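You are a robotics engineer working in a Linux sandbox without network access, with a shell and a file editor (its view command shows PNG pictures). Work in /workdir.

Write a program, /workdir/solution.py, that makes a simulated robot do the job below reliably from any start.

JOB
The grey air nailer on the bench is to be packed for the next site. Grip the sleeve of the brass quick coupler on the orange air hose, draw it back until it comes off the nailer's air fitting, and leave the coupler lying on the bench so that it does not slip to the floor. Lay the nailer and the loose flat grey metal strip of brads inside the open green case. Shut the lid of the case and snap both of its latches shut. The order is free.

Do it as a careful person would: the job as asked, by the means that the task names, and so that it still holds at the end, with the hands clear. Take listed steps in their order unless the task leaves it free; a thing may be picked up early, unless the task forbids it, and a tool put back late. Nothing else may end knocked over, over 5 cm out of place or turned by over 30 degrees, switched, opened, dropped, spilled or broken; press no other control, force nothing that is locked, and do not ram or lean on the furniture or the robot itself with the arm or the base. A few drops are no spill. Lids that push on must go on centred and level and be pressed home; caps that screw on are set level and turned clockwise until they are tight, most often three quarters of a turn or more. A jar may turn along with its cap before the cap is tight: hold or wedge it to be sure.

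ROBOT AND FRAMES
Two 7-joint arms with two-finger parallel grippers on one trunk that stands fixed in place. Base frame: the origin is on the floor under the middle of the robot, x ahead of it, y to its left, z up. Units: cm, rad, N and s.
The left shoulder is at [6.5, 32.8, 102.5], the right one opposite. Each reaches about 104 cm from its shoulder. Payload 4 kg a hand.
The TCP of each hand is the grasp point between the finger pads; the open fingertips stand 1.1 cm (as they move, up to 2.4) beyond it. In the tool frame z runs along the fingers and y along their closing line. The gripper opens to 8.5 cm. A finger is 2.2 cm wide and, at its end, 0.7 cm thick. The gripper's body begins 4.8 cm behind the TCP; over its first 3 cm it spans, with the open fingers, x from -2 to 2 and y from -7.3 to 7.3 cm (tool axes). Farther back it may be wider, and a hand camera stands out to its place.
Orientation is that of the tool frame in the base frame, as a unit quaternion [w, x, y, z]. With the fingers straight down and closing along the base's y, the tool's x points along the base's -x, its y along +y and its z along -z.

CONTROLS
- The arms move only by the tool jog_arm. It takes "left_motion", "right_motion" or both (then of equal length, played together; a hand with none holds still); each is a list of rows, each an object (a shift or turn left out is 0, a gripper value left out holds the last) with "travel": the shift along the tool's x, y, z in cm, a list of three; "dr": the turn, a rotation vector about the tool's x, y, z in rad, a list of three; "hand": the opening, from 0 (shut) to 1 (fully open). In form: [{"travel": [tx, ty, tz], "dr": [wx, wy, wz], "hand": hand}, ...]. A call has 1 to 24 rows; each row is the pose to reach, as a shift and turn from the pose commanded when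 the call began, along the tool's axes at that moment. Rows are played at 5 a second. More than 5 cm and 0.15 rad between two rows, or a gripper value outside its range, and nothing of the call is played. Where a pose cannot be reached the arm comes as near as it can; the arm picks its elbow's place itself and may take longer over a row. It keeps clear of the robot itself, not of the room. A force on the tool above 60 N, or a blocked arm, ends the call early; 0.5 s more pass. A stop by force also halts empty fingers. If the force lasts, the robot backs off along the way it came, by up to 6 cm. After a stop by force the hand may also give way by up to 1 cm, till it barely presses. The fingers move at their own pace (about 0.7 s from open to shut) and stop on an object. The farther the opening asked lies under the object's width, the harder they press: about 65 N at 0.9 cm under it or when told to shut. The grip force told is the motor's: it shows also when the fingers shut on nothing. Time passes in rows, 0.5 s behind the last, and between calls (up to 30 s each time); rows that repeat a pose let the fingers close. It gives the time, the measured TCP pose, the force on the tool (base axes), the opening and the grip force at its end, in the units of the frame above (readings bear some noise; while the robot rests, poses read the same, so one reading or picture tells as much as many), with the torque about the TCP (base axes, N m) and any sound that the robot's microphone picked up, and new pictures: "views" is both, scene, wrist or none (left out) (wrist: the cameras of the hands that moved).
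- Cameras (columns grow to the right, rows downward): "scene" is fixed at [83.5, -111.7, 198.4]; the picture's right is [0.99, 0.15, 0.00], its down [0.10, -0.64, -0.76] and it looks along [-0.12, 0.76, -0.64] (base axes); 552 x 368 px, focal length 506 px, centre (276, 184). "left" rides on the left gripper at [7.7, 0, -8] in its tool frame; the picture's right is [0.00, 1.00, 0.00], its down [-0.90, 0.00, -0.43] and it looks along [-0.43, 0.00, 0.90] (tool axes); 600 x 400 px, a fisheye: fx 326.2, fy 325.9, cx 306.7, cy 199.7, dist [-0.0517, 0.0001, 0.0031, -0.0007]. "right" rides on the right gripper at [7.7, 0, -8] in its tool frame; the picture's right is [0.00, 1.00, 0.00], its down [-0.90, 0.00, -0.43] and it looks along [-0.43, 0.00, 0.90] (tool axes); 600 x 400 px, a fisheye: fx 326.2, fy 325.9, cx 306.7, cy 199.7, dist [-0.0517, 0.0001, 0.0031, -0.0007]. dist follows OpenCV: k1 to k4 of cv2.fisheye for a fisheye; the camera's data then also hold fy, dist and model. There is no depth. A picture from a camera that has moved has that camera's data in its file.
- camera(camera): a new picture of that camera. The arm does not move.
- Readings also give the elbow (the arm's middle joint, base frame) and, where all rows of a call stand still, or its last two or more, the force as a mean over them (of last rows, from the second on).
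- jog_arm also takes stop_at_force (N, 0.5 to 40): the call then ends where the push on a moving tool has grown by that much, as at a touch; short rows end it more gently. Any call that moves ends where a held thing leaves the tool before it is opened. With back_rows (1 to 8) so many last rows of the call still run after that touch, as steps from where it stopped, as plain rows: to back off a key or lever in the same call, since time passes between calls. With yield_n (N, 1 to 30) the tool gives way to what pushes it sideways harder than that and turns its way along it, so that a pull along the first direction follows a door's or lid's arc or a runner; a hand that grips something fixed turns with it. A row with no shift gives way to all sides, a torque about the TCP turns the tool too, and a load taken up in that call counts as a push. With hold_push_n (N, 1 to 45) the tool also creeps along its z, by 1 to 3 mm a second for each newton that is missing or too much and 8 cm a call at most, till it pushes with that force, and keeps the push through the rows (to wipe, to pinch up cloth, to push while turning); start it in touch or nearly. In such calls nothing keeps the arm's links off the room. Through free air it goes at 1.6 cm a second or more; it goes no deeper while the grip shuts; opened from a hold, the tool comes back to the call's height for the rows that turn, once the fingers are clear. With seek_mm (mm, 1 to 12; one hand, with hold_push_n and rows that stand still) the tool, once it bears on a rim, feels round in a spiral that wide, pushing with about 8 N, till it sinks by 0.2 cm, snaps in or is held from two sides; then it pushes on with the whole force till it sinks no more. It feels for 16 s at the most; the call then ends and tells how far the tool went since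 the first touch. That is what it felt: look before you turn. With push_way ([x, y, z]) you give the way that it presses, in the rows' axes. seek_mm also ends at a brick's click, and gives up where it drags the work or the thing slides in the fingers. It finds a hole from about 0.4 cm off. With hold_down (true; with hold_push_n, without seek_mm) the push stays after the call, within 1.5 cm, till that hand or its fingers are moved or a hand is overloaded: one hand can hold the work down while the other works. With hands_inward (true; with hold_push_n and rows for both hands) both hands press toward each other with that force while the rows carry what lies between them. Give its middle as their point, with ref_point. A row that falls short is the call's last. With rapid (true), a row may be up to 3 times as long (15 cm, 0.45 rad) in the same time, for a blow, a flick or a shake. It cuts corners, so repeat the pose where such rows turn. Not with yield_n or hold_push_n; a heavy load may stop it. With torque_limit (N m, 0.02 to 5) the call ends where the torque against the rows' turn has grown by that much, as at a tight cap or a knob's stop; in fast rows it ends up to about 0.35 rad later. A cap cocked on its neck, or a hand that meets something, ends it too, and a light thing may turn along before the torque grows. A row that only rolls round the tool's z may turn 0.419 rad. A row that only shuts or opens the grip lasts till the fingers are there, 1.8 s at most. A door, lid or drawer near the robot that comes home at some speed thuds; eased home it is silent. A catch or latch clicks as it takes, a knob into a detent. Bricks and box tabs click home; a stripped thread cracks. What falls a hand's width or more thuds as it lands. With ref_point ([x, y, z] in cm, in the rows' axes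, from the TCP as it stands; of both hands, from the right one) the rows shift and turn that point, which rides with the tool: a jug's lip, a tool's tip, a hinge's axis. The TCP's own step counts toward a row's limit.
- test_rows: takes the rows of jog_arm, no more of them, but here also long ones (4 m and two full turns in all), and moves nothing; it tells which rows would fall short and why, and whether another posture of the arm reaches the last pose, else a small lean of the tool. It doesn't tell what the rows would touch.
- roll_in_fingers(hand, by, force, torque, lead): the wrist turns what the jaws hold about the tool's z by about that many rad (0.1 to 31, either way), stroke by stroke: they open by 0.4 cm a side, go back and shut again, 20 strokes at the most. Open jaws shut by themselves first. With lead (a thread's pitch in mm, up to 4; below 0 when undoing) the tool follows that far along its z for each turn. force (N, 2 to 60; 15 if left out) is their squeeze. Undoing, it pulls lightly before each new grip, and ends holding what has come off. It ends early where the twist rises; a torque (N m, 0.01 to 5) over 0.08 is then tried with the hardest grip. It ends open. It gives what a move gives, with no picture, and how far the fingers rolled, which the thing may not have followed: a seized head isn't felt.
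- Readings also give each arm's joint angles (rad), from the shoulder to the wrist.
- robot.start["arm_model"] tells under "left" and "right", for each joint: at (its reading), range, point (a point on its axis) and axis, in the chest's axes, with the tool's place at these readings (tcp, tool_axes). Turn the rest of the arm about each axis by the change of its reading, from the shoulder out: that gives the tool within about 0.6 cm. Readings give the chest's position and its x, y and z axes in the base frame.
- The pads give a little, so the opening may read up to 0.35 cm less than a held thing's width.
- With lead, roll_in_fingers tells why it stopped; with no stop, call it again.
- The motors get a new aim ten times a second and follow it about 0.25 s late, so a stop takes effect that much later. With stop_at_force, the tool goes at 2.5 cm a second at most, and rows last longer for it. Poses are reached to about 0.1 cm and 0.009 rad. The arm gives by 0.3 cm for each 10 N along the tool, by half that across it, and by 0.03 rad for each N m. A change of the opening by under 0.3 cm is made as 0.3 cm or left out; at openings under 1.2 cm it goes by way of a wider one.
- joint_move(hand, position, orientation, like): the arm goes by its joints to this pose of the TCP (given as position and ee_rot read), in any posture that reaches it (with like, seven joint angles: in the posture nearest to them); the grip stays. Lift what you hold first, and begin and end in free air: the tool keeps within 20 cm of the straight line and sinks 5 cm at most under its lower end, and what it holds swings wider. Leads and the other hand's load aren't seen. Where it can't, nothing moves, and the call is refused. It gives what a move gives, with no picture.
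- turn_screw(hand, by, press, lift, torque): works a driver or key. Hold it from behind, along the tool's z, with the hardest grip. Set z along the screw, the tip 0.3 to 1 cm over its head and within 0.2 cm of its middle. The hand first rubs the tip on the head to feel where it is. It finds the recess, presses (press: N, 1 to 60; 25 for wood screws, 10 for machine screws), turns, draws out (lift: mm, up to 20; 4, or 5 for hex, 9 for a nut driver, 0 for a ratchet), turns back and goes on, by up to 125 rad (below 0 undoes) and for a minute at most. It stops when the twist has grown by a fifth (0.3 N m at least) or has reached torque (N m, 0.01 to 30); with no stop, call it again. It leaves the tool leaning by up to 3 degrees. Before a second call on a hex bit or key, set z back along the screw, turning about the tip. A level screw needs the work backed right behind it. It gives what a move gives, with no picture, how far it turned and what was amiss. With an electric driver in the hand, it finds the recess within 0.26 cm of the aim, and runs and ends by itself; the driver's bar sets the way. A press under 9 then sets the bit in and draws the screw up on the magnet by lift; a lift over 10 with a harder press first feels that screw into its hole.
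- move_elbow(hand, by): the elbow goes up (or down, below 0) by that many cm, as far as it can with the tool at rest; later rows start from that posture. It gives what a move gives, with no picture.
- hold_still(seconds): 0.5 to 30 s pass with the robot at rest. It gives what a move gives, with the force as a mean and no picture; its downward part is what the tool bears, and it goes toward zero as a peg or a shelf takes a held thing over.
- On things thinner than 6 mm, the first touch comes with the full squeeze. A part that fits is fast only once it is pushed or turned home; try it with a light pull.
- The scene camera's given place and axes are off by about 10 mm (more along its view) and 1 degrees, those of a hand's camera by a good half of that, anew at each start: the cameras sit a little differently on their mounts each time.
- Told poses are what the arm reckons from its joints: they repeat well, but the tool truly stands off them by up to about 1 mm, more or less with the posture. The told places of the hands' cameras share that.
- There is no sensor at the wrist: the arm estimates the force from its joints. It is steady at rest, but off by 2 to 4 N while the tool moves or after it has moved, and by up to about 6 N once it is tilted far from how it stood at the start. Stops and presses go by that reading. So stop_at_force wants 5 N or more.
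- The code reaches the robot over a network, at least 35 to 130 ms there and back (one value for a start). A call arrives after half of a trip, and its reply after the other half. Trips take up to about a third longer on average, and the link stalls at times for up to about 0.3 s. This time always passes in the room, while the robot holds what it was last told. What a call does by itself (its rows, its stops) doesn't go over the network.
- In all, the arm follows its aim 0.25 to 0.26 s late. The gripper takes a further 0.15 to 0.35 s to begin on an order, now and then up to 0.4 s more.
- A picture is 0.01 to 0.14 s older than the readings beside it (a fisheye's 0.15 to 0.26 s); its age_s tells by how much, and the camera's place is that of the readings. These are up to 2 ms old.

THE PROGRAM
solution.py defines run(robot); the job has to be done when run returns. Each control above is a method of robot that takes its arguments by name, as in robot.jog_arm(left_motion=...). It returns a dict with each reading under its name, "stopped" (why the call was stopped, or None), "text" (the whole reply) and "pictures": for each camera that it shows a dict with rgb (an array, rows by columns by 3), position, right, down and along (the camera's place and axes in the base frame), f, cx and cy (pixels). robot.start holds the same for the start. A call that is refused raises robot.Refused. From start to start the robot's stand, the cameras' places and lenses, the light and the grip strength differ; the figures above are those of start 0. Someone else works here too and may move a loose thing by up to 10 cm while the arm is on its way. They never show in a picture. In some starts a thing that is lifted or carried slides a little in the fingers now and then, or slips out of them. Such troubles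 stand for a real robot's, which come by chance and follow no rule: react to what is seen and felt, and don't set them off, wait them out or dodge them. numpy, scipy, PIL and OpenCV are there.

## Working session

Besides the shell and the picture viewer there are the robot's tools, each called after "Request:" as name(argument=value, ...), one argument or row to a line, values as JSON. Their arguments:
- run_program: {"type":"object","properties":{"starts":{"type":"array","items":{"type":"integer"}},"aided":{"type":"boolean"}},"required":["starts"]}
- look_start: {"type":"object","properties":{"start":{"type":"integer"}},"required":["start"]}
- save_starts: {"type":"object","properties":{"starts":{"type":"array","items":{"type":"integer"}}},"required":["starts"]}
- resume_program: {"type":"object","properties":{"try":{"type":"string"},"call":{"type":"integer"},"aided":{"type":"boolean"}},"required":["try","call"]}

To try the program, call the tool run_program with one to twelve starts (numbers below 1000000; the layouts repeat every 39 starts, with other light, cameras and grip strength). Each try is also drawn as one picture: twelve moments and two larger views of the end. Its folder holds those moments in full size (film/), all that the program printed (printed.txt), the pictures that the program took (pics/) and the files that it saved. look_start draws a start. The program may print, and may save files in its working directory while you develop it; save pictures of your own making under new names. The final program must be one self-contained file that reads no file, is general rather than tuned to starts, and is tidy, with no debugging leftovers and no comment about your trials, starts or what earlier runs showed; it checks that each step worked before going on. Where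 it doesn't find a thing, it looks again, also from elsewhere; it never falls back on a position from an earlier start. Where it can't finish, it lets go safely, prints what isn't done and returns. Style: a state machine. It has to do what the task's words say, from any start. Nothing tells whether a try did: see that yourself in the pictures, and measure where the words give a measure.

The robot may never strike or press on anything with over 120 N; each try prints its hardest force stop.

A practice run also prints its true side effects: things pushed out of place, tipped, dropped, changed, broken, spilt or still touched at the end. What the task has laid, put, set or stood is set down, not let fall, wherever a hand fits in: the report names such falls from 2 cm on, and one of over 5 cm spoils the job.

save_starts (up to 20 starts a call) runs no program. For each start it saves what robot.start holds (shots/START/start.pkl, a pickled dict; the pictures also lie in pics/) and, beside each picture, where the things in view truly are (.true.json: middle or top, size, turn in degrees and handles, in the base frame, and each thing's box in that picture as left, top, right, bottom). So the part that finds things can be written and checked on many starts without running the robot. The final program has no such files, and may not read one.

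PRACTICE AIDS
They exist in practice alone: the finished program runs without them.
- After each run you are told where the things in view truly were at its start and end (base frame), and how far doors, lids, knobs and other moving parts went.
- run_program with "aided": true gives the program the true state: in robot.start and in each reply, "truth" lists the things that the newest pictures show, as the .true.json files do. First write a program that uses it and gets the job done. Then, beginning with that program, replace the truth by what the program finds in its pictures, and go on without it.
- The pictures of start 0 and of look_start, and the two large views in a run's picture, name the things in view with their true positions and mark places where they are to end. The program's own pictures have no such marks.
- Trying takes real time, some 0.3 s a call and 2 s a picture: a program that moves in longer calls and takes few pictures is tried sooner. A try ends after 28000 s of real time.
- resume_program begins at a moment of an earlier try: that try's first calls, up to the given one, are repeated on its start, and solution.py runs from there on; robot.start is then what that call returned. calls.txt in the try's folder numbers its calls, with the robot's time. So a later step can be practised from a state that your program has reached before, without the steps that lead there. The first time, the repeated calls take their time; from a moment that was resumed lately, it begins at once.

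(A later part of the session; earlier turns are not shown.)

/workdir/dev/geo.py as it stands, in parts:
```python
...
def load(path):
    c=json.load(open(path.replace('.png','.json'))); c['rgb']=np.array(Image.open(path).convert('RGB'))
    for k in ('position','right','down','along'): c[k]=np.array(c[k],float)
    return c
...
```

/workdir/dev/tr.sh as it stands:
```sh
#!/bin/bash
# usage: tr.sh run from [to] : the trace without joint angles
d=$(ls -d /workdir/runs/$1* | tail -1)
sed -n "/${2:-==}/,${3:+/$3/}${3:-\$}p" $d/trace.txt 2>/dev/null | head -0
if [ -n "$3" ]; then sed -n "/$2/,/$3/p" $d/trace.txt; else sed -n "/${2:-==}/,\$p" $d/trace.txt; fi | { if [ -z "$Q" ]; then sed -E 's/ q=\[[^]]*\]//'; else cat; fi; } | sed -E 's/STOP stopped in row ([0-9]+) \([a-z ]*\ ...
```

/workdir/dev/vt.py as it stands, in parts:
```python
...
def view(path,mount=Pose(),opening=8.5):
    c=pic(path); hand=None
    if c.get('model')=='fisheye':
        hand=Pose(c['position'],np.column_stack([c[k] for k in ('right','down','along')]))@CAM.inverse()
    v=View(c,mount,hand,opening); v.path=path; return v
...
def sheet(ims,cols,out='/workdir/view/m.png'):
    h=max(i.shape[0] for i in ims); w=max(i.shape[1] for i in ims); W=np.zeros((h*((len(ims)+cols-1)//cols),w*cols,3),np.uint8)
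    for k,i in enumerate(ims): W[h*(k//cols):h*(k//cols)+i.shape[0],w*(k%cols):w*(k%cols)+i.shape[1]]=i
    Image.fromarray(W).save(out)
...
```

Request:
run_program(
  starts=[1,3,4,5],
  aided=true,
)

```text
start 1: the program ran to its end; ended at 414 s after 246 calls; force stops 1, the hardest at 60 N; side effects: none; picture: runs/022_start1/film.png
truly, at the start (base frame, cm): air hose coupler middle [44.5, -8.5, 93.0], turned -180.0 degrees; brad nailer middle [40.5, -20.9, 93.0], turned -180.0 degrees; sanding case middle [39.5, -59.8, 94.2], turned -72.0 degrees; brad strip middle [29.0, -7.0, 90.1], turned 90.0 degrees; sanding case lid middle [57.4, -54.0, 111.7], turned to 100.0 degrees (shut 0.0, open 100.0); sanding case latch middle [22.9, -53.9, 95.7], turned to 70.0 degrees (shut 0.0, open 70.0); sanding case latch middle [29.5, -74.4, 95.7], turned to 70.0 degrees (shut 0.0, open 70.0); nailer safety nose middle [31.0, -28.0, 93.0], slid to -0.0 (shut 0.0, open 0.7); nailer trigger middle [41.2, -23.3, 93.0], slid to -0.0 (shut 0.0, open 0.7); nailer magazine cover middle [34.2, -19.4, 93.8], slid to 0.0 (shut 0.0, open 12.5); driver bit middle [69.4, -32.3, 121.5], turned -24.0 degrees; carpenter pencil middle [74.4, -43.4, 121.6], turned -88.0 degrees; carpenter pencil middle [68.5, -61.7, 121.6], turned -84.0 degrees
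truly, at the end (base frame, cm): air hose coupler middle [44.3, -4.7, 91.4], turned -180.0 degrees; brad nailer middle [39.5, -54.9, 93.4], turned -163.0 degrees; sanding case middle [39.3, -60.0, 94.2], turned -72.0 degrees; sanding case lid middle [41.7, -59.2, 99.2], turned to -0.0 degrees (shut 0.0, open 100.0); sanding case latch middle [24.7, -53.3, 98.3], turned to 0.0 degrees (shut 0.0, open 70.0); sanding case latch middle [31.3, -73.9, 98.3], turned to 0.0 degrees (shut 0.0, open 70.0)
truly, parts that move: sanding case lid turns from 0 (shut) to 100 (open) degrees: 100 at the start, -0 to 100 on the way, -0 at the end; sanding case latch turns from 0 (shut) to 70 (open) degrees: 70 at the start, 0 to 70 on the way, 0 at the end; sanding case latch turns from 0 (shut) to 70 (open) degrees: 70 at the start, 4.4 to 70 on the way, 4.4 at the end; nailer safety nose slides from 0 (shut) to 7 (open) mm: -0 at the start, -0 to -0 on the way, -0 at the end; nailer trigger slides from 0 (shut) to 7 (open) mm: -0 at the start, -0 to -0 on the way, -0 at the end; nailer magazine cover slides from 0 (shut) to 125 (open) mm: 0 at the start, 0 to 0 on the way, 0 at the end; sanding case latch turns from 0 (shut) to 70 (open) degrees: 70 at the start, 70 to 70 on the way, 70 at the end; sanding case latch turns from 0 (shut) to 70 (open) degrees: 0 at the start, 0 to 0 on the way, 0 at the end
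slide_strip: stopped in row 2 (right hand): the force on the tool passed its limit at 60 N (the readings are from after the stop); the commanded pose is now the measured one
snap_latch: stopped in row 1 (right hand): the held thing left the tool; the commanded pose is now the measured one
the nailer is packed

start 3: the program ran to its end; ended at 364 s after 210 calls; force stops 0; side effects: none; picture: runs/022_start3/film.png
truly, at the start (base frame, cm): air hose coupler middle [44.6, 25.4, 93.0], turned -135.0 degrees; brad nailer middle [50.5, 13.9, 93.0], turned -135.0 degrees; sanding case middle [77.3, -14.4, 94.2], turned -27.0 degrees; brad strip middle [32.5, 15.6, 90.1], turned 135.0 degrees; sanding case lid middle [85.8, 2.4, 111.7], turned to 100.0 degrees (shut 0.0, open 100.0); sanding case latch middle [61.3, -21.9, 95.7], turned to 70.0 degrees (shut 0.0, open 70.0); sanding case latch middle [80.6, -31.7, 95.7], turned to 70.0 degrees (shut 0.0, open 70.0); nailer magazine cover middle [44.9, 10.5, 93.8], slid to 0.0 (shut 0.0, open 12.5); driver bit middle [67.9, 37.0, 121.5], turned 46.0 degrees; nailer trigger middle [52.7, 12.7, 93.0], slid to -0.0 (shut 0.0, open 0.7); driver bit middle [69.9, 36.2, 121.5], turned 34.0 degrees; driver bit middle [71.6, 34.6, 121.5], turned 43.0 degrees; driver bit middle [73.4, 32.9, 121.5], turned 40.0 degrees; driver bit middle [74.5, 30.6, 121.5], turned 42.0 degrees; nailer safety nose middle [48.8, 2.1, 93.0], slid to -0.0 (shut 0.0, open 0.7); driver bit middle [77.0, 29.5, 121.5], turned 64.0 degrees
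truly, at the end (base frame, cm): air hose coupler middle [41.7, 28.0, 91.4], turned -135.0 degrees; sanding case middle [77.5, -14.2, 94.2], turned -27.0 degrees; sanding case lid middle [78.6, -11.9, 99.2], turned to -0.0 degrees (shut 0.0, open 100.0); sanding case latch middle [62.4, -19.9, 98.3], turned to 0.0 degrees (shut 0.0, open 70.0); sanding case latch middle [81.7, -29.7, 98.3], turned to 0.0 degrees (shut 0.0, open 70.0); driver bit middle [67.9, 37.0, 121.5], turned 46.0 degrees
truly, parts that move: sanding case lid turns from 0 (shut) to 100 (open) degrees: 100 at the start, -0 to 100 on the way, -0 at the end; sanding case latch turns from 0 (shut) to 70 (open) degrees: 70 at the start, 70 to 70 on the way, 70 at the end; sanding case latch turns from 0 (shut) to 70 (open) degrees: 70 at the start, 70 to 70 on the way, 70 at the end; nailer magazine cover slides from 0 (shut) to 125 (open) mm: 0 at the start, 0 to 0 on the way, 0 at the end; nailer trigger slides from 0 (shut) to 7 (open) mm: -0 at the start, -0 to -0 on the way, -0 at the end; nailer safety nose slides from 0 (shut) to 7 (open) mm: -0 at the start, -0 to -0 on the way, -0 at the end; sanding case latch turns from 0 (shut) to 70 (open) degrees: 3.7 at the start, 0 to 4.3 on the way, 0 at the end; sanding case latch turns from 0 (shut) to 70 (open) degrees: 70 at the start, 70 to 70 on the way, 70 at the end
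snap_latch: stopped in row 1 (right hand): the held thing left the tool; the commanded pose is now the measured one
the nailer is packed

start 4: the program ran to its end; ended at 361 s after 208 calls; force stops 0; side effects: none; picture: runs/022_start4/film.png
truly, at the start (base frame, cm): air hose coupler middle [44.5, -8.5, 93.0], turned -180.0 degrees; brad nailer middle [40.5, -20.9, 93.0], turned -180.0 degrees; sanding case middle [39.5, -59.8, 94.2], turned -72.0 degrees; brad strip middle [29.0, -7.0, 90.1], turned 90.0 degrees; sanding case lid middle [57.4, -54.0, 111.7], turned to 100.0 degrees (shut 0.0, open 100.0); sanding case latch middle [22.9, -53.9, 95.7], turned to 70.0 degrees (shut 0.0, open 70.0); sanding case latch middle [29.5, -74.4, 95.7], turned to 70.0 degrees (shut 0.0, open 70.0); nailer safety nose middle [31.0, -28.0, 93.0], slid to -0.0 (shut 0.0, open 0.7); nailer trigger middle [41.2, -23.3, 93.0], slid to -0.0 (shut 0.0, open 0.7); nailer magazine cover middle [34.2, -19.4, 93.8], slid to 0.0 (shut 0.0, open 12.5); driver bit middle [69.3, -35.4, 121.5], turned 7.0 degrees; driver bit middle [69.4, -32.3, 121.5], turned -24.0 degrees; driver bit middle [69.3, -26.1, 121.5], turned -3.0 degrees; driver bit middle [70.3, -28.6, 121.5], turned 19.0 degrees; driver bit middle [70.2, -23.6, 121.5], turned -5.0 degrees; driver bit middle [70.1, -21.2, 121.5], turned -2.0 degrees
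truly, at the end (base frame, cm): air hose coupler middle [44.3, -4.6, 91.4], turned -180.0 degrees; brad nailer middle [39.8, -53.2, 93.4], turned -160.0 degrees; sanding case middle [39.6, -58.2, 94.2], turned -71.0 degrees; sanding case lid middle [42.0, -57.4, 99.2], turned to -0.0 degrees (shut 0.0, open 100.0); sanding case latch middle [24.6, -52.0, 98.2], turned to 4.4 degrees (shut 0.0, open 70.0); sanding case latch middle [30.0, -73.0, 95.7], turned to 70.0 degrees (shut 0.0, open 70.0); driver bit middle [69.3, -35.4, 121.5], turned 7.0 degrees; nailer magazine cover middle [33.4, -53.9, 94.2], slid to 0.0 (shut 0.0, open 12.5); driver bit middle [69.4, -32.3, 121.5], turned -24.0 degrees; carpenter pencil middle [74.4, -43.4, 121.6], turned -88.0 degrees; driver bit middle [70.3, -28.6, 121.5], turned 19.0 degrees; driver bit middle [69.3, -26.1, 121.5], turned -3.0 degrees; carpenter pencil middle [68.5, -61.7, 121.6], turned -84.0 degrees; driver bit middle [70.2, -23.6, 121.5], turned -5.0 degrees; driver bit middle [70.1, -21.2, 121.5], turned -2.0 degrees; carpenter pencil middle [72.6, -61.7, 121.6], turned -90.0 degrees
truly, parts that move: sanding case lid turns from 0 (shut) to 100 (open) degrees: 100 at the start, -0 to 100 on the way, -0 at the end; sanding case latch turns from 0 (shut) to 70 (open) degrees: 70 at the start, 4.4 to 70 on the way, 4.4 at the end; sanding case latch turns from 0 (shut) to 70 (open) degrees: 70 at the start, 70 to 70 on the way, 70 at the end; nailer safety nose slides from 0 (shut) to 7 (open) mm: -0 at the start, -0 to -0 on the way, -0 at the end; nailer trigger slides from 0 (shut) to 7 (open) mm: -0 at the start, -0 to -0 on the way, -0 at the end; nailer magazine cover slides from 0 (shut) to 125 (open) mm: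 0 at the start, 0 to 0 on the way, 0 at the end; sanding case latch turns from 0 (shut) to 70 (open) degrees: 4.4 at the start, 4.4 to 4.4 on the way, 4.4 at the end; sanding case latch turns from 0 (shut) to 70 (open) degrees: 4.4 at the start, 4.4 to 4.4 on the way, 4.4 at the end
slide_strip: stopped in row 2 (right hand): the held thing left the tool; the commanded pose is now the measured one
snap_latch: the finger did not come down on the lid
snap_latch: the left latch did not click
raise_latch: stopped in row 7 (right hand): the arm was blocked (forearm on something outside); the commanded pose is now the measured one
raise_latch: that is out of the right arm's reach
raise_latch: that is out of the right arm's reach
raise_latch: that is out of the right arm's reach
raise_latch: that is out of the right arm's reach
raise_latch: that is out of the right arm's reach
withdrawing: that is out of the right arm's reach
not done: left latch, right latch, coupler on the bench

start 5: the program ran to its end; ended at 473 s after 272 calls; force stops 0; side effects: none; picture: runs/022_start5/film.png
truly, at the start (base frame, cm): air hose coupler middle [41.0, 21.9, 93.0], turned -135.0 degrees; brad nailer middle [46.9, 10.3, 93.0], turned -135.0 degrees; sanding case middle [73.7, -17.9, 94.2], turned -27.0 degrees; brad strip middle [29.0, 12.0, 90.1], turned 135.0 degrees; sanding case lid middle [82.3, -1.1, 111.7], turned to 100.0 degrees (shut 0.0, open 100.0); sanding case latch middle [57.8, -25.5, 95.7], turned to 70.0 degrees (shut 0.0, open 70.0); sanding case latch middle [77.0, -35.3, 95.7], turned to 70.0 degrees (shut 0.0, open 70.0); driver bit middle [64.4, 33.5, 121.5], turned 46.0 degrees; driver bit middle [66.4, 32.7, 121.5], turned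 34.0 degrees; driver bit middle [68.1, 31.0, 121.5], turned 43.0 degrees; nailer magazine cover middle [41.4, 7.0, 93.8], slid to 0.0 (shut 0.0, open 12.5); nailer trigger middle [49.2, 9.2, 93.0], slid to -0.0 (shut 0.0, open 0.7); driver bit middle [69.9, 29.4, 121.5], turned 40.0 degrees; driver bit middle [71.0, 27.1, 121.5], turned 42.0 degrees; driver bit middle [73.5, 25.9, 121.5], turned 64.0 degrees; nailer safety nose middle [45.3, -1.4, 93.0], slid to -0.0 (shut 0.0, open 0.7)
truly, at the end (base frame, cm): air hose coupler middle [38.1, 24.5, 91.4], turned -135.0 degrees; brad nailer middle [69.3, -13.3, 93.4], turned -28.0 degrees; sanding case middle [73.8, -17.9, 94.2], turned -27.0 degrees; sanding case lid middle [74.9, -15.7, 99.2], turned to -0.0 degrees (shut 0.0, open 100.0); sanding case latch middle [58.7, -23.6, 98.3], turned to 0.0 degrees (shut 0.0, open 70.0); sanding case latch middle [78.0, -33.4, 98.3], turned to 0.0 degrees (shut 0.0, open 70.0); driver bit middle [64.4, 33.5, 121.5], turned 46.0 degrees; driver bit middle [66.4, 32.7, 121.5], turned 34.0 degrees
truly, parts that move: sanding case lid turns from 0 (shut) to 100 (open) degrees: 100 at the start, -0 to 100 on the way, -0 at the end; sanding case latch turns from 0 (shut) to 70 (open) degrees: 70 at the start, -0 to 70 on the way, 0 at the end; sanding case latch turns from 0 (shut) to 70 (open) degrees: 70 at the start, -0 to 70 on the way, 0 at the end; nailer magazine cover slides from 0 (shut) to 125 (open) mm: 0 at the start, 0 to 0 on the way, 0 at the end; nailer trigger slides from 0 (shut) to 7 (open) mm: -0 at the start, -0 to -0 on the way, -0 at the end; nailer safety nose slides from 0 (shut) to 7 (open) mm: -0 at the start, -0 to -0 on the way, -0 at the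 end
snap_latch: the right hand fell short
snap_latch: the finger did not come down on the lid
snap_latch: stopped in row 1 (right hand): the held thing left the tool; the commanded pose is now the measured one
snap_latch: stopped in row 1 (right hand): the arm was blocked; the commanded pose is now the measured one
letting go: stopped in row 1 (right hand): the held thing left the tool; the commanded pose is now the measured one
the nailer is packed
```

```bash
cd /workdir; cat > dev/sb.sh <<'EOF'
#!/bin/bash
# usage: sb.sh run n [before]: lines before the n-th setback
d=$(ls -d /workdir/runs/$1* | tail -1)
l=$(grep -n SETBACK $d/trace.txt | sed -n "${2}p" | cut -d: -f1)
sed -n "$((l-${3:-12})),$((l+${4:-0}))p" $d/trace.txt | { if [ -z "$Q" ]; then sed -E 's/ q=\[[^]]*\]//'; else cat; fi; } | sed -E 's/STOP stopped in row ([0-9]+) \([a-z ]*\): the force on the tool changed by as much.*/TOUCH \1/' | grep -v "^  \[[0-9]*\] picture" | cut -c1-${W:-170}
EOF
chmod +x dev/sb.sh; echo 1; Q=1 W=200 dev/sb.sh 022_start1 1 16 8; echo 4; dev/sb.sh 022_start4 1 10 2; echo; dev/tr.sh 022_start4 "== raise_latch" | head -75 | cut -c1-160
```

```text
1
== slide_strip after call 34 clock 76.8 cpu 9
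  [35] joi 0 t=78.3 r p=[28.93, -7.19, 104.11] F=[1.1, 1.6, -1.1] w=0.0 g=39.2 q=[0.5, 0.13, -0.39, 1.75, 0.05, 1.27, -0.84] 
    plan right [1.7, 1.6, 1.9, 1.6, 2.1]
  [36] jog 2 t=80.0 r p=[28.92, -7.21, 104.14] F=[0.8, 1.5, -0.7] w=8.49 g=0.0 q=[0.5, 0.12, -0.39, 1.75, 0.05, 1.27, -0.84] 
    fit STRIP n=1 score 0.87 [28.91 -7.18 90.14] yaw -89.5 tilt 0.0 err [-0.09 -0.18  0.14] 0.5
  [39] joi 0 t=82.9 r p=[28.91, -7.16, 101.9] F=[0.8, 0.8, -0.9] w=8.49 g=0.0 q=[0.8, 0.13, -0.05, 1.81, 0.0, 1.2, -0.83] 
    plan right [1.7, 10.3]
  [40] jog 2 t=84.3 r p=[28.89, -7.24, 96.95] F=[1.0, 0.6, -0.9] w=7.01 g=0.1 q=[0.79, 0.18, -0.06, 1.93, 0.01, 1.03, -0.84] 
    fit STRIP n=1 score 0.97 [28.89 -7.19 90.14] yaw -89.7 tilt 0.0 err [-0.11 -0.19  0.14] 0.3
  [43] jog 1 t=87.4 r p=[28.94, -7.22, 93.37] F=[-0.2, 0.8, -1.0] w=7.01 g=0.2 q=[0.79, 0.23, -0.06, 2.0, 0.02, 0.92, -0.85] 
  [44] jog 1 t=89.0 r p=[28.94, -7.12, 91.85] F=[-0.1, 0.4, 1.6] w=7.01 g=0.2 q=[0.8, 0.26, -0.06, 2.02, 0.03, 0.86, -0.87] TOUCH 1
  [45] jog 1 t=89.7 r p=[28.93, -7.1, 91.81] F=[0.6, 0.4, 9.0] w=7.04 g=2.6 q=[0.8, 0.26, -0.06, 2.02, 0.03, 0.86, -0.87] 
  [46] jog 20 t=90.6 r p=[28.97, -7.04, 91.84] F=[0.0, 0.6, 0.4] w=7.01 g=0.5 q=[0.8, 0.26, -0.06, 2.02, 0.03, 0.86, -0.87] STOP stopped in row 2 (right hand): the force on the tool passed its limit a
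      >> ['stops so far: 1, the hardest at 60 N']
!! SETBACK slide_strip stopped in row 2 (right hand): the force on the tool passed its limit at 60 N (the readings are from after the stop); the commanded pose is now the measured one
== let_go after call 46 clock 90.6 cpu 9
  [47] jog 2 t=92.7 r p=[28.93, -7.07, 95.86] F=[1.1, 0.0, -2.1] w=7.01 g=0.0 q=[0.8, 0.2, -0.06, 1.94, 0.02, 1.0, -0.86] 
      >> ['stops so far: 1, the hardest at 60 N']
  [48] jog 1 t=94.8 r p=[28.92, -7.08, 99.92] F=[-0.7, 1.8, -0.9] w=7.01 g=0.1 q=[0.79, 0.15, -0.06, 1.86, 0.02, 1.13, -0.86] 
      >> ['stops so far: 1, the hardest at 60 N']
  [49] jog 1 t=97.0 r p=[28.92, -7.12, 103.92] F=[-0.7, 0.7, -1.4] w=7.01 g=0.0 q=[0.79, 0.11, -0.07, 1.77, 0.02, 1.26, -0.86] 
      >> ['stops so far: 1, the hardest at 60 N']
== slide_strip after call 49 clock 97.0 cpu 9
4
    fit STRIP n=1 score 0.93 [28.93 -7.19 90.13] yaw -89.6 tilt 0.0 err [-0.07 -0.19  0.13] 0.4
  [43] jog 1 t=88.0 r p=[28.94, -7.27, 93.33] F=[-1.2, -0.7, 1.3] w=7.0 g=0.0 
  [44] jog 1 t=89.6 r p=[28.94, -7.16, 91.82] F=[0.8, -0.6, 2.7] w=7.04 g=0.0 TOUCH 1
  [45] jog 1 t=90.4 r p=[28.94, -7.14, 91.79] F=[-0.6, -1.5, 9.7] w=7.08 g=3.0 
  [46] jog 20 t=95.0 r p=[28.46, -4.38, 91.78] F=[-1.0, 3.0, 10.0] w=7.08 g=3.0 
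      truth brad strip [28.4, -4.3, 90.1] 157.0 0
  [47] jog 7 t=97.0 r p=[29.74, -4.11, 91.82] F=[2.8, 5.6, 14.2] w=6.92 g=6.3 
      truth brad strip [29.8, -4.1, 90.1] 180.0 0
  [48] jog 2 t=97.9 r p=[29.46, -4.45, 93.15] F=[-1.5, 0.1, -1.2] w=7.16 g=1.3 STOP stopped in row 2 (right hand): the held thing left the tool; the commanded pose is now
      truth brad strip [29.4, -4.5, 90.1] 180.0 0
!! SETBACK slide_strip stopped in row 2 (right hand): the held thing left the tool; the commanded pose is now the measured one
== let_go after call 48 clock 97.9 cpu 9
  [49] jog 2 t=100.1 r p=[29.42, -4.43, 97.21] F=[-1.1, -0.8, -0.9] w=7.12 g=0.1 

== raise_latch after call 153 clock 261.7 cpu 11
  [154] joi 0 t=266.2 r p=[13.93, -57.05, 106.22] F=[-0.4, -0.3, 1.8] w=8.52 g=0.1 
    plan right [10.1, 13.3, 51.0]
    fit SHUT_CASE n=1 score 0.87 [ 54.89 -54.96  90.01] yaw -71.8 tilt 0.0 err [ 0.29 -0.07  0.01] 0.2
  [157] jog 2 t=269.3 r p=[13.91, -57.06, 106.24] F=[-0.6, -0.8, 1.3] w=0.0 g=44.8 
  [158] jog 4 t=270.8 r p=[14.15, -57.0, 94.2] F=[0.1, -1.4, 2.1] w=0.0 g=44.9 
  [159] jog 10 t=276.2 r p=[21.73, -54.6, 101.0] F=[-1.1, -0.2, 0.7] w=0.0 g=45.0 
  [160] jog 5 t=277.8 r p=[15.32, -56.58, 112.55] F=[-1.5, -1.2, 0.5] w=0.0 g=45.8 
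== snap_latch after call 160 clock 277.8 cpu 12
  [161] joi 0 t=283.6 r p=[25.49, -53.3, 113.87] F=[-2.6, -0.9, 1.2] w=0.0 g=45.5 
    plan right [3.0, 3.2]
  [162] jog 2 t=285.2 r p=[25.48, -53.3, 113.88] F=[-2.5, -0.8, 1.3] w=4.64 g=0.1 
    fit SHUT_CASE n=1 score 0.54 [ 54.82 -55.03  90.01] yaw -71.9 tilt 0.0 err [ 0.21 -0.14  0.01] 0.1
    fit SHUT_CASE n=8 score 0.63 [ 49.62 -65.54  90.01] yaw -161.5 tilt 0.0 err [ -4.98 -10.65   0.01] -89.5
  [165] jog 13 t=289.7 r p=[51.2, -36.08, 105.43] F=[-0.8, -1.2, -0.1] w=4.64 g=0.1 
  [166] jog 2 t=292.7 r p=[51.21, -36.12, 101.28] F=[-0.2, -1.1, -1.1] w=4.64 g=0.1 
!! SETBACK snap_latch the finger did not come down on the lid
== let_go after call 166 clock 292.7 cpu 12
  [167] jog 2 t=294.9 r p=[51.16, -36.18, 105.31] F=[-0.4, 0.1, -1.1] w=4.64 g=0.1 
  [168] jog 1 t=297.1 r p=[51.17, -36.1, 109.26] F=[-1.1, 0.2, 0.5] w=4.64 g=0.0 
== next_latch after call 168 clock 297.1 cpu 12
== raise_latch after call 168 clock 297.1 cpu 12
  [169] joi 0 t=299.2 r p=[41.97, -19.17, 108.11] F=[-0.5, -0.7, -1.1] w=4.64 g=0.1 
  [170] joi 0 t=302.0 r p=[47.38, -24.64, 106.3] F=[-0.1, -0.3, 1.8] w=4.64 g=0.1 
    plan right [5.5, 5.9, 10.4]
    fit SHUT_CASE n=1 score 0.45 [ 49.54 -65.68  90.01] yaw -162.0 tilt 0.0 err [ -5.06 -10.79   0.01] -90.0
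    fit SHUT_CASE n=8 score 0.47 [ 39.44 -68.97  90.01] yaw -162.1 tilt 0.0 err [-15.16 -14.08   0.01] -90.1
  [173] jog 2 t=304.8 r p=[47.38, -24.67, 106.3] F=[-0.1, -0.4, 1.6] w=0.0 g=46.5 
  [174] jog 6 t=306.6 r p=[37.54, -28.21, 94.17] F=[-0.7, -2.5, 4.0] w=0.0 g=46.1 
  [175] jog 10 t=312.0 r p=[40.03, -35.7, 101.05] F=[0.0, 1.4, 0.1] w=0.0 g=46.5 
  [176] jog 4 t=313.4 r p=[37.94, -29.5, 112.49] F=[-0.5, -0.3, -0.2] w=0.0 g=46.2 
== snap_latch after call 176 clock 313.4 cpu 12
  [177] joi 0 t=316.6 r p=[41.27, -39.59, 113.96] F=[-0.5, 0.9, -0.9] w=0.0 g=46.2 
    plan right [4.9, 5.3, 3.7, 4.3]
  [178] jog 2 t=318.1 r p=[41.28, -39.58, 113.96] F=[-0.6, 0.8, -0.9] w=4.56 g=0.0 
    fit SHUT_CASE n=1 score 0.66 [ 39.83 -68.93  90.01] yaw -161.9 tilt 0.0 err [-14.77 -14.04   0.01] -89.9
  [181] jog 3 t=320.5 r p=[41.59, -39.56, 105.39] F=[-1.1, 0.2, 0.4] w=4.56 g=0.1 
  [182] jog 2 t=322.9 r p=[41.59, -39.5, 101.91] F=[-1.5, -0.3, 1.2] w=4.56 g=0.5 TOUCH 2
  [183] jog 2 t=323.9 r p=[41.68, -39.78, 101.77] F=[-2.6, -3.7, 13.2] w=4.64 g=4.3 
  [184] jog 2 t=324.9 r p=[41.74, -39.95, 101.65] F=[-3.2, -7.0, 17.6] w=4.72 g=6.2 
  [185] jog 1 t=325.6 r p=[41.78, -40.08, 101.59] F=[-3.7, -9.5, 19.8] w=4.76 g=8.4 
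  [186] jog 1 t=326.4 r p=[41.83, -40.17, 101.55] F=[-2.2, -10.5, 20.6] w=4.8 g=8.9 
  [187] jog 2 t=327.6 r p=[41.83, -40.2, 101.66] F=[-2.6, -10.8, 22.7] w=4.4 g=8.5 
      truth brad nailer [39.8, -54.8, 93.4] -162.0 90
  [188] jog 1 t=328.3 r p=[41.86, -40.3, 101.59] F=[-2.4, -12.3, 23.9] w=4.4 g=9.5 
  [189] jog 1 t=329.1 r p=[41.97, -40.01, 101.31] F=[0.8, -8.9, 17.8] w=4.44 g=7.2 
      truth brad nailer [39.8, -54.0, 93.4] -162.0 90
      truth sanding case [39.5, -59.0, 94.2] -72.0 0
  [190] jog 1 t=329.9 r p=[41.78, -39.66, 100.08] F=[-0.7, -3.1, 5.9] w=4.48 g=2.9 
      truth brad nailer [39.8, -53.1, 93.4] -160.0 90
      truth sanding case [39.6, -58.1, 94.2] -70.0 0
  [191] jog 2 t=331.4 r p=[41.71, -39.54, 99.29] F=[-0.6, -1.0, 5.9] w=4.52 g=2.0 
  [192] jog 2 t=332.7 r p=[41.65, -39.48, 99.34] F=[-3.2, 0.1, 7.8] w=3.84 g=1.5 
  [193] jog 2 t=334.2 r p=[41.63, -39.41, 99.21] F=[-7.1, 3.4, 18.5] w=4.12 g=1.8 
  [194] jog 2 t=335.1 r p=[41.65, -39.42, 99.17] F=[-9.7, 3.9, 27.5] w=4.12 g=3.4 
      truth sanding case [39.6, -58.1, 94.3] -70.0 0
  [195] jog 1 t=336.1 r p=[41.65, -39.42, 99.15] F=[-9.4, 2.9, 30.2] w=4.16 g=3.6 
      truth sanding case [39.6, -58.1, 94.2] -70.0 0
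  [196] jog 2 t=338.1 r p=[41.68, -39.43, 99.27] F=[-9.1, 1.7, 31.5] w=3.76 g=15.1 
      truth brad nailer [39.8, -53.2, 93.4] -160.0 90
  [197] jog 1 t=338.9 r p=[41.68, -39.44, 99.26] F=[-10.3, 2.1, 35.5] w=3.76 g=15.2 
  [198] jog 2 t=340.3 r p=[41.72, -39.41, 99.32] F=[-9.0, 1.1, 36.6] w=3.56 g=28.4 
      truth sanding case [39.6, -58.2, 94.2] -71.0 0
  [199] jog 2 t=341.6 r p=[41.72, -39.38, 99.35] F=[-8.7, 1.6, 37.4] w=3.4 g=29.9 
  [200] jog 1 t=342.4 r p=[41.73, -39.38, 99.35] F=[-8.1, 1.9, 42.2] w=3.4 g=29.7 
  [201] jog 2 t=348.2 r p=[41.73, -39.38, 99.35] F=[-8.3, 2.1, 42.2] w=3.4 g=29.2 
  [202] jog 8 t=350.4 r p=[41.66, -39.76, 111.87] F=[-1.3, -1.1, -1.7] w=4.56 g=0.1 
!! SETBACK snap_latch the left latch did not click
== let_go after call 202 clock 350.4 cpu 12
== next_latch after call 202 clock 350.4 cpu 12
== raise_latch after call 202 clock 350.4 cpu 12
  [203] joi 0 t=353.0 r p=[36.6, -17.42, 105.16] F=[0.5, -0.9, 0.6] w=4.56 g=0.1 
  [204] joi 0 t=355.2 r p=[37.9, -28.11, 106.31] F=[-1.3, -1.1, 0.3] w=4.56 g=0.2 
    plan right [7.3, 11.4, 15.6]
    fit SHUT_CASE n=1 score 0.47 [ 40.15 -67.18  90.01] yaw -160.5 tilt 0.0 err [-14.46 -14.15   0.01] -89.5
```

```bash
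cd /workdir; Q=1 dev/tr.sh 022_start5 "== raise_latch" | grep -v "stops so far" | sed -n '12,125p' | sed -E 's/ q=\[[^]]*\]( TOUCH| *$)/\1/' | cut -c1-150
```

```text
  [167] joi 0 t=302.6 r p=[57.72, -22.61, 114.08] F=[0.6, -0.7, 0.6] w=0.0 g=38.1 
    plan right [8.8, 8.4, 2.7, 2.3]
  [168] jog 2 t=304.4 r p=[57.72, -22.6, 114.07] F=[0.3, -0.6, 0.6] w=4.55 g=0.0 
    fit SHUT_CASE n=1 score 0.69 [81.42 -3.69 90.2 ] yaw -27.2 tilt 0.0 err [0.51 0.06 0.2 ] -0.2
  [171] jog 3 t=307.0 r p=[59.71, -23.35, 105.87] F=[0.4, -1.0, 0.4] w=4.55 g=0.0 
  [172] jog 2 t=309.6 r p=[59.81, -23.29, 102.2] F=[0.3, -1.3, 1.7] w=4.55 g=0.1 TOUCH 2
  [173] jog 2 t=310.6 r p=[59.87, -23.14, 102.11] F=[0.8, -0.5, 9.9] w=4.6 g=1.6 
  [174] jog 2 t=311.7 r p=[60.0, -22.94, 102.01] F=[1.0, 2.0, 15.4] w=4.68 g=4.3 
  [175] jog 1 t=312.6 r p=[60.09, -22.8, 101.91] F=[2.2, 3.5, 18.1] w=4.73 g=6.1 
  [176] jog 1 t=313.4 r p=[60.13, -22.73, 101.86] F=[2.7, 4.0, 19.7] w=4.73 g=7.2 
  [177] jog 2 t=315.1 r p=[60.08, -22.82, 101.97] F=[0.4, 2.4, 23.2] w=4.37 g=12.1 
  [178] jog 1 t=317.3 r p=[60.06, -22.97, 101.81] F=[4.2, 3.5, 21.7] w=4.76 g=7.7 
  [179] jog 1 t=318.2 r p=[60.19, -22.82, 101.82] F=[3.1, 3.0, 25.6] w=4.52 g=14.0 
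  [180] jog 2 t=319.6 r p=[60.06, -22.95, 102.02] F=[-0.4, 0.7, 28.8] w=4.0 g=17.7 
  [181] jog 2 t=321.1 r p=[59.96, -23.08, 102.16] F=[-3.6, -1.2, 29.9] w=3.64 g=14.0 
  [182] jog 1 t=321.9 r p=[59.96, -23.08, 102.16] F=[-4.0, -1.2, 32.6] w=3.64 g=14.9 
  [183] jog 1 t=322.8 r p=[59.96, -23.08, 102.15] F=[-4.5, -1.4, 34.9] w=3.64 g=15.2 
  [184] jog 2 t=324.2 r p=[59.86, -23.16, 102.24] F=[-7.2, -2.3, 36.1] w=3.25 g=18.4 
  [185] jog 1 t=325.1 r p=[59.86, -23.16, 102.24] F=[-7.5, -2.5, 37.6] w=3.25 g=18.7 
  [186] jog 2 t=326.3 r p=[59.88, -23.13, 102.29] F=[-8.6, -1.3, 39.4] w=2.91 g=24.3 
  [187] jog 1 t=327.2 r p=[59.88, -23.14, 102.29] F=[-6.3, -1.1, 40.7] w=2.91 g=23.6 
  [188] jog 2 t=328.6 r p=[59.83, -23.24, 102.33] F=[-8.7, -2.2, 43.1] w=2.47 g=23.5 
      >> ['heard: click']
  [189] jog 6 t=330.5 r p=[58.18, -22.3, 111.07] F=[0.5, 0.5, -0.2] w=4.55 g=0.0 
!! SETBACK snap_latch the right hand fell short
== let_go after call 189 clock 330.5 cpu 12
== next_latch after call 189 clock 330.5 cpu 12
== raise_latch after call 189 clock 330.5 cpu 12
  [190] joi 0 t=333.9 r p=[72.27, -34.28, 121.93] F=[2.7, 0.4, 0.2] w=4.55 g=0.0 
  [191] joi 0 t=335.7 r p=[72.96, -43.74, 106.46] F=[6.1, -0.7, -0.6] w=4.55 g=0.0 
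    plan right [5.4, 5.3, 5.4]
    fit SHUT_CASE n=1 score 0.68 [81.1  -3.69 90.2 ] yaw -27.3 tilt 0.0 err [0.19 0.06 0.2 ] -0.3
  [194] jog 2 t=338.7 r p=[72.98, -43.75, 106.47] F=[6.0, -0.7, -0.7] w=0.0 g=51.8 
  [195] jog 4 t=340.1 r p=[72.57, -43.68, 94.52] F=[4.2, -0.5, 0.5] w=0.0 g=51.8 
  [196] jog 10 t=345.6 r p=[76.3, -36.44, 101.06] F=[4.2, -0.4, -0.5] w=0.0 g=52.5 
  [197] jog 5 t=347.3 r p=[73.25, -42.39, 112.77] F=[4.1, -1.3, -2.6] w=0.0 g=51.8 
== snap_latch after call 197 clock 347.3 cpu 12
  [198] joi 0 t=350.5 r p=[71.49, -27.9, 118.24] F=[2.0, -0.4, 0.7] w=0.0 g=52.7 
  [199] joi 0 t=352.4 r p=[74.74, -31.19, 113.44] F=[0.5, 0.6, 0.0] w=0.0 g=51.5 
    plan right [inf, inf, inf, inf, 3.4, 3.2, 3.4, 3.1]
  [200] jog 2 t=354.6 r p=[74.74, -31.23, 113.44] F=[0.5, 0.6, 0.1] w=4.55 g=0.0 
    fit SHUT_CASE n=1 score 0.73 [81.03 -3.49 90.2 ] yaw -27.2 tilt 0.0 err [0.12 0.26 0.2 ] -0.2
  [203] jog 3 t=357.3 r p=[78.07, -32.82, 105.91] F=[-0.4, 0.9, 1.0] w=4.55 g=0.2 
  [204] jog 2 t=359.7 r p=[78.11, -32.66, 102.22] F=[-0.9, 0.4, 6.8] w=4.6 g=1.2 
!! SETBACK snap_latch the finger did not come down on the lid
== let_go after call 204 clock 359.7 cpu 12
  [205] jog 1 t=361.9 r p=[76.41, -31.85, 105.07] F=[-0.9, -0.6, 0.5] w=4.55 g=0.1 
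  [206] jog 1 t=364.2 r p=[76.35, -31.87, 109.16] F=[-0.6, 0.1, 0.8] w=4.55 g=0.1 
== next_latch after call 206 clock 364.2 cpu 12
== raise_latch after call 206 clock 364.2 cpu 12
  [207] joi 0 t=367.1 r p=[73.13, -49.25, 114.17] F=[1.0, -0.1, 1.2] w=4.55 g=0.1 
  [208] joi 0 t=369.6 r p=[72.6, -43.58, 106.43] F=[5.6, -0.6, -1.5] w=4.55 g=0.2 
    plan right [5.5, 5.2, 5.5]
    fit SHUT_CASE n=1 score 0.69 [81.06 -3.67 90.2 ] yaw -27.3 tilt 0.0 err [0.15 0.08 0.2 ] -0.3
  [211] jog 2 t=372.6 r p=[72.62, -43.57, 106.44] F=[5.6, -0.5, -1.5] w=0.0 g=52.7 
  [212] jog 4 t=374.0 r p=[72.65, -43.61, 94.47] F=[4.0, 0.2, -0.3] w=0.0 g=52.1 
  [213] jog 10 t=379.4 r p=[76.18, -36.48, 101.14] F=[4.1, 0.4, -1.7] w=0.0 g=52.3 
  [214] jog 5 t=381.1 r p=[73.24, -42.4, 112.69] F=[4.1, -0.3, -0.5] w=0.0 g=51.7 
== snap_latch after call 214 clock 381.1 cpu 13
  [215] joi 0 t=383.0 r p=[77.65, -47.11, 123.02] F=[3.1, -0.2, 0.3] w=0.0 g=51.9 
  [216] joi 0 t=386.3 r p=[74.76, -31.21, 113.46] F=[-0.3, -0.5, 1.1] w=0.0 g=52.2 
    plan right [inf, inf, inf, inf, 3.4, 3.2, 3.4, 3.1]
  [217] jog 2 t=388.1 r p=[74.75, -31.23, 113.48] F=[-0.2, -0.6, 1.1] w=4.63 g=0.2 
    fit SHUT_CASE n=1 score 0.75 [81.05 -3.48 90.2 ] yaw -27.1 tilt 0.0 err [0.14 0.27 0.2 ] -0.1
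  [220] jog 3 t=390.8 r p=[78.13, -32.76, 105.84] F=[-0.6, 1.5, 0.7] w=4.63 g=0.1 
  [221] jog 2 t=393.4 r p=[78.12, -32.79, 102.26] F=[-0.5, 0.8, 2.9] w=4.63 g=0.3 TOUCH 2
  [222] jog 2 t=394.5 r p=[78.19, -32.74, 102.23] F=[-0.2, 1.2, 9.2] w=4.68 g=1.0 
  [223] jog 2 t=395.5 r p=[78.28, -32.56, 102.14] F=[1.1, 2.2, 13.7] w=4.73 g=2.4 
  [224] jog 2 t=396.6 r p=[78.35, -32.47, 102.08] F=[2.8, 3.1, 16.3] w=4.73 g=3.8 
  [225] jog 1 t=397.4 r p=[78.41, -32.35, 102.02] F=[2.9, 3.8, 18.7] w=4.76 g=4.3 
  [226] jog 2 t=399.1 r p=[78.39, -32.27, 102.17] F=[2.1, 4.7, 19.7] w=4.21 g=6.3 
  [227] jog 1 t=399.9 r p=[78.4, -32.26, 102.15] F=[0.9, 5.6, 22.7] w=4.24 g=7.2 
  [228] jog 1 t=400.8 r p=[78.39, -32.26, 102.15] F=[1.3, 4.9, 24.6] w=4.24 g=7.0 
  [229] jog 1 t=402.6 r p=[78.49, -32.26, 102.02] F=[2.4, 6.0, 24.8] w=4.39 g=9.7 
  [230] jog 1 t=404.7 r p=[78.51, -32.38, 102.12] F=[-2.7, 0.0, 4.1] w=4.21 g=1.5 q=[0.08, 0.72, -0.07, 1.02, 0.35, 0.97, 2.4] STOP stopped in row 1 (
!! SETBACK snap_latch stopped in row 1 (right hand): the held thing left the tool; the commanded pose is now the measured one
== let_go after call 230 clock 404.7 cpu 13
  [231] jog 1 t=406.9 r p=[76.74, -31.47, 105.33] F=[-0.1, 0.9, 1.2] w=4.11 g=0.1 
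  [232] jog 1 t=409.1 r p=[76.77, -31.56, 109.33] F=[-1.1, 0.5, 1.6] w=4.11 g=0.0 
== next_latch after call 232 clock 409.1 cpu 13
== raise_latch after call 232 clock 409.1 cpu 13
  [233] joi 0 t=413.1 r p=[69.08, -41.22, 122.46] F=[2.4, 0.0, -0.7] w=4.11 g=0.1 
  [234] joi 0 t=414.8 r p=[72.72, -43.62, 106.41] F=[3.3, 0.2, -0.9] w=4.11 g=0.0 
    plan right [5.3, 5.3, 5.4]
    fit SHUT_CASE n=1 score 0.62 [81.05 -3.68 90.2 ] yaw -27.3 tilt 0.0 err [0.14 0.07 0.2 ] -0.3
  [237] jog 2 t=417.7 r p=[72.71, -43.57, 106.43] F=[3.4, -0.3, -1.0] w=0.0 g=33.6 
  [238] jog 4 t=419.3 r p=[72.58, -43.67, 94.36] F=[4.7, -1.4, -0.8] w=0.0 g=33.8 
  [239] jog 10 t=424.8 r p=[76.27, -36.51, 101.22] F=[3.9, 0.5, -1.6] w=0.0 g=33.8 
  [240] jog 5 t=426.4 r p=[73.18, -42.37, 112.8] F=[3.8, 0.5, -1.6] w=0.0 g=33.6 
== snap_latch after call 240 clock 426.4 cpu 13
  [241] joi 0 t=429.5 r p=[73.13, -39.2, 115.3] F=[0.3, 0.7, 1.1] w=0.0 g=33.9 
  [242] joi 0 t=432.1 r p=[74.72, -31.3, 113.42] F=[-0.6, 0.3, -0.6] w=0.0 g=33.7 
    plan right [inf, inf, inf, inf, 3.4, 3.2, 3.4, 3.1]
  [243] jog 2 t=433.9 r p=[74.73, -31.31, 113.39] F=[-0.8, 0.3, -0.6] w=4.6 g=0.0 
    fit SHUT_CASE n=1 score 0.75 [81.03 -3.47 90.2 ] yaw -27.2 tilt 0.0 err [0.12 0.28 0.2 ] -0.2
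  [246] jog 3 t=436.7 r p=[78.12, -32.72, 105.93] F=[-1.8, -0.2, 0.4] w=4.6 g=0.0 
  [247] jog 2 t=439.5 r p=[78.08, -32.72, 102.28] F=[-1.5, -0.6, 0.4] w=4.6 g=0.0 TOUCH 2
  [248] jog 2 t=440.5 r p=[78.17, -32.56, 102.21] F=[-1.8, -0.2, 7.2] w=4.63 g=1.2 
  [249] jog 2 t=441.6 r p=[78.3, -32.45, 102.13] F=[-0.4, 1.4, 13.1] w=4.68 g=3.6 
  [250] jog 1 t=442.4 r p=[78.34, -32.34, 102.06] F=[0.4, 2.4, 15.6] w=4.68 g=3.9 
  [251] jog 1 t=443.3 r p=[78.41, -32.26, 102.0] F=[1.3, 2.8, 16.7] w=4.73 g=4.6 
  [252] jog 2 t=444.5 r p=[78.31, -32.25, 102.18] F=[-1.0, 3.1, 18.0] w=4.16 g=5.7 
  [253] jog 1 t=445.4 r p=[78.31, -32.24, 102.18] F=[-1.8, 3.0, 20.7] w=4.16 g=6.8 
  [254] jog 1 t=446.2 r p=[78.32, -32.23, 102.16] F=[-2.7, 3.0, 23.7] w=4.21 g=8.2 
  [255] jog 2 t=447.9 r p=[78.21, -32.35, 102.24] F=[-3.9, 2.9, 23.7] w=3.8 g=9.1 
  [256] jog 1 t=448.7 r p=[78.2, -32.34, 102.24] F=[-4.7, 2.6, 26.1] w=3.85 g=8.8 
  [257] jog 1 t=449.6 r p=[78.2, -32.34, 102.23] F=[-5.7, 2.5, 28.0] w=3.85 g=9.4 
  [258] jog 2 t=451.2 r p=[78.18, -32.37, 102.29] F=[-5.2, 2.4, 28.7] w=3.56 g=17.0 
  [259] jog 1 t=452.0 r p=[78.18, -32.37, 102.29] F=[-6.0, 2.4, 30.2] w=3.56 g=16.8 
  [260] jog 1 t=452.9 r p=[78.17, -32.38, 102.28] F=[-6.7, 2.1, 32.0] w=3.56 g=15.9 
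  [261] jog 2 t=454.3 r p=[78.18, -32.35, 102.31] F=[-6.3, 2.9, 32.3] w=3.28 g=19.3 
  [262] jog 1 t=455.2 r p=[78.18, -32.35, 102.31] F=[-7.4, 2.8, 34.9] w=3.28 g=19.2 
      truth sanding case [73.8, -17.9, 94.2] -27.0 0
  [263] jog 1 t=456.5 r p=[78.2, -32.43, 102.38] F=[-1.9, -0.5, 2.1] w=2.99 g=0.3 q=[0.1, 0.7, -0.01, 1.05, 0.32, 0.94, 2.41] STOP stopped in row 1 (r
```

```bash
cd /workdir; ls runs/022_start5/pics | wc -l; ls runs/022_start5/pics | grep -v json | tr '\n' ' '; python3 - <<'EOF'
import json
T=json.load(open('/workdir/shots/5/pics/000_scene.true.json'))['things']
for t in T:
    if 'case' in t['name']: print({k:v for k,v in t.items() if k!='box'})
EOF
grep -n "picture" runs/022_start5/trace.txt | tail -12 | tr '\n' ' '; ls dev/e*.py; grep -l latch dev/e*.py
```

```text
82
000_left.png 000_right.png 000_scene.png 002_scene.png 011_right.png 015_right.png 019_right.png 023_right.png 027_right.png 031_right.png 053_right.png 058_right.png 071_right.png 076_right.png 088_right.png 093_right.png 100_right.png 102_scene.png 109_right.png 115_right.png 120_right.png 140_left.png 145_right.png 150_right.png 152_scene.png 160_right.png 164_right.png 166_scene.png 170_right.png 180_scene.png 185_right.png 187_scene.png 191_right.png 201_right.png 226_right.png 236_right.png 245_right.png 255_right.png 273_right.png 283_right.png 309_left.png {'name': 'sanding case', 'centre': [73.7, -17.9, 94.2], 'size': [36.0, 31.3, 8.5], 'yaw': -27.0, 'tilt': 0, 'foot_top_z': [90.0, 98.5]}
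{'name': 'sanding case lid', 'centre': [82.3, -1.1, 111.7], 'handles': [[83.5, 1.3, 125.7]], 'moves': 'turns', 'axis': [-0.89, 0.45, 0.0], 'pivot': [81.0, -3.7, 98.6], 'now': 100.0, 'shut_open': [0.0, 100.0]}
{'name': 'sanding case latch', 'centre': [57.8, -25.5, 95.7], 'handles': [[56.8, -27.4, 96.4]], 'moves': 'turns', 'axis': [0.89, -0.45, 0.0], 'pivot': [59.1, -22.9, 95.5], 'now': 70.0, 'shut_open': [0.0, 70.0]}
{'name': 'sanding case latch', 'centre': [77.0, -35.3, 95.7], 'handles': [[76.0, -37.2, 96.4]], 'moves': 'turns', 'axis': [0.89, -0.45, 0.0], 'pivot': [78.4, -32.7, 95.5], 'now': 70.0, 'shut_open': [0.0, 70.0]}
224:  [150] picture scene 230:  [155] picture right 231:  [157] picture scene 240:  [161] picture right 251:  [170] picture right 280:  [193] picture right 291:  [202] picture right 304:  [210] picture right 315:  [219] picture right 337:  [236] picture right 348:  [245] picture right 386:  [270] picture left dev/e1.py
dev/e2.py
dev/e3.py
dev/e4.py
dev/e5.py
dev/e6.py
dev/e7.py
dev/ed.py
dev/e6.py
dev/e7.py
```

```bash
cd /workdir; cat > dev/t5.py <<'EOF'
exec(open('/workdir/dev/vt.py').read())
d='/workdir/runs/022_start5/pics/'
ims=[]
for f in ('201','236','245','191'):
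    v=view(d+f+'_right.png',opening=4.6); im=v.lens['rgb']
    ims.append(cv2.resize(im[100:340,130:490],None,fx=2,fy=2,interpolation=cv2.INTER_CUBIC))
sheet(ims,2)
EOF
python3 dev/t5.py; cat dev/e7.py | tail -50
```

```text
def run(robot):
    b=Bot(robot); pl=Plan(b); h='right'
    ca=-72; C=np.column_stack([hdir(ca),hdir(ca+90),UP]); piv=np.array([54.6,-54.9,90]); ex,ey=C[:,0],C[:,1]
    pl.boxes=[(piv+C@[0,-15.5,5],C,np.array([18,16.5,5])),(np.array([40.5,-21,93]),np.eye(3),np.array([10,10,3.]))]
    r=b.by(h,-6*ey+0.0*UP)
    b.by(h,12*UP)
    def edge(x,y,z,tilt=55):
        t=np.radians(tilt); zz=C@[0,np.sin(t),-np.cos(t)]; R=frame(zz,UP)
        return piv+C@[x,y,z]-2.4*zz-1.1*R[:,0],R
    def arc(x,el,r=5.3): return edge(x,-27-r*np.cos(np.radians(el)),5.5+r*np.sin(np.radians(el)))
    X=-10.8
    pl.travel(h,[edge(X,-37,14),edge(X,-37,4),arc(X,-10),arc(X,90),edge(-X,-37,4)])
    b.grip(h,0)
    for X in (-10.8,10.8):
        b.go(h,*edge(X,-37,14))
        b.go(h,*edge(X,-37,4))
        r=b.play(h,[arc(X,el) for el in (-10,5,20,35,50,60,66,71)],views='wrist'); show(r,'latch')
        b.go(h,*edge(X,-37,14))
    R=frame(-UP,-ex)
    def pin(x,z,w=5): return piv+C@[x,-29.3+w/2,z],R
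    pl.travel(h,[pin(10.8,18),pin(10.8,12),pin(-10.8,12)])
    for X in (10.8,-10.8):
        b.go(h,*pin(X,18),grip=5,views='wrist')
        b.go(h,*pin(X,13),views='wrist')
        r=b.go(h,*pin(X,10),stop_at_force=6)
        for k in range(4):
            f=r['right_force'][2]
            r=b.by(h,-UP*np.clip((30-f)/40,-0.3,0.4))
            if abs(r['right_force'][2]-30)<4: break
        for w in (4.6,4.2,3.8,3.4,3.0,2.6):
            r=b.grip(h,w,views='wrist'); show(r,'latch'); print('      w',w,'F',C.T@r['right_force'])
            if 'click' in r['text']: break
        b.grip(h,w+0.5)
        r=b.go(h,*pin(X,18),views='wrist'); show(r,'case')
    b.go(h,*pin(X,25),views='both')
```

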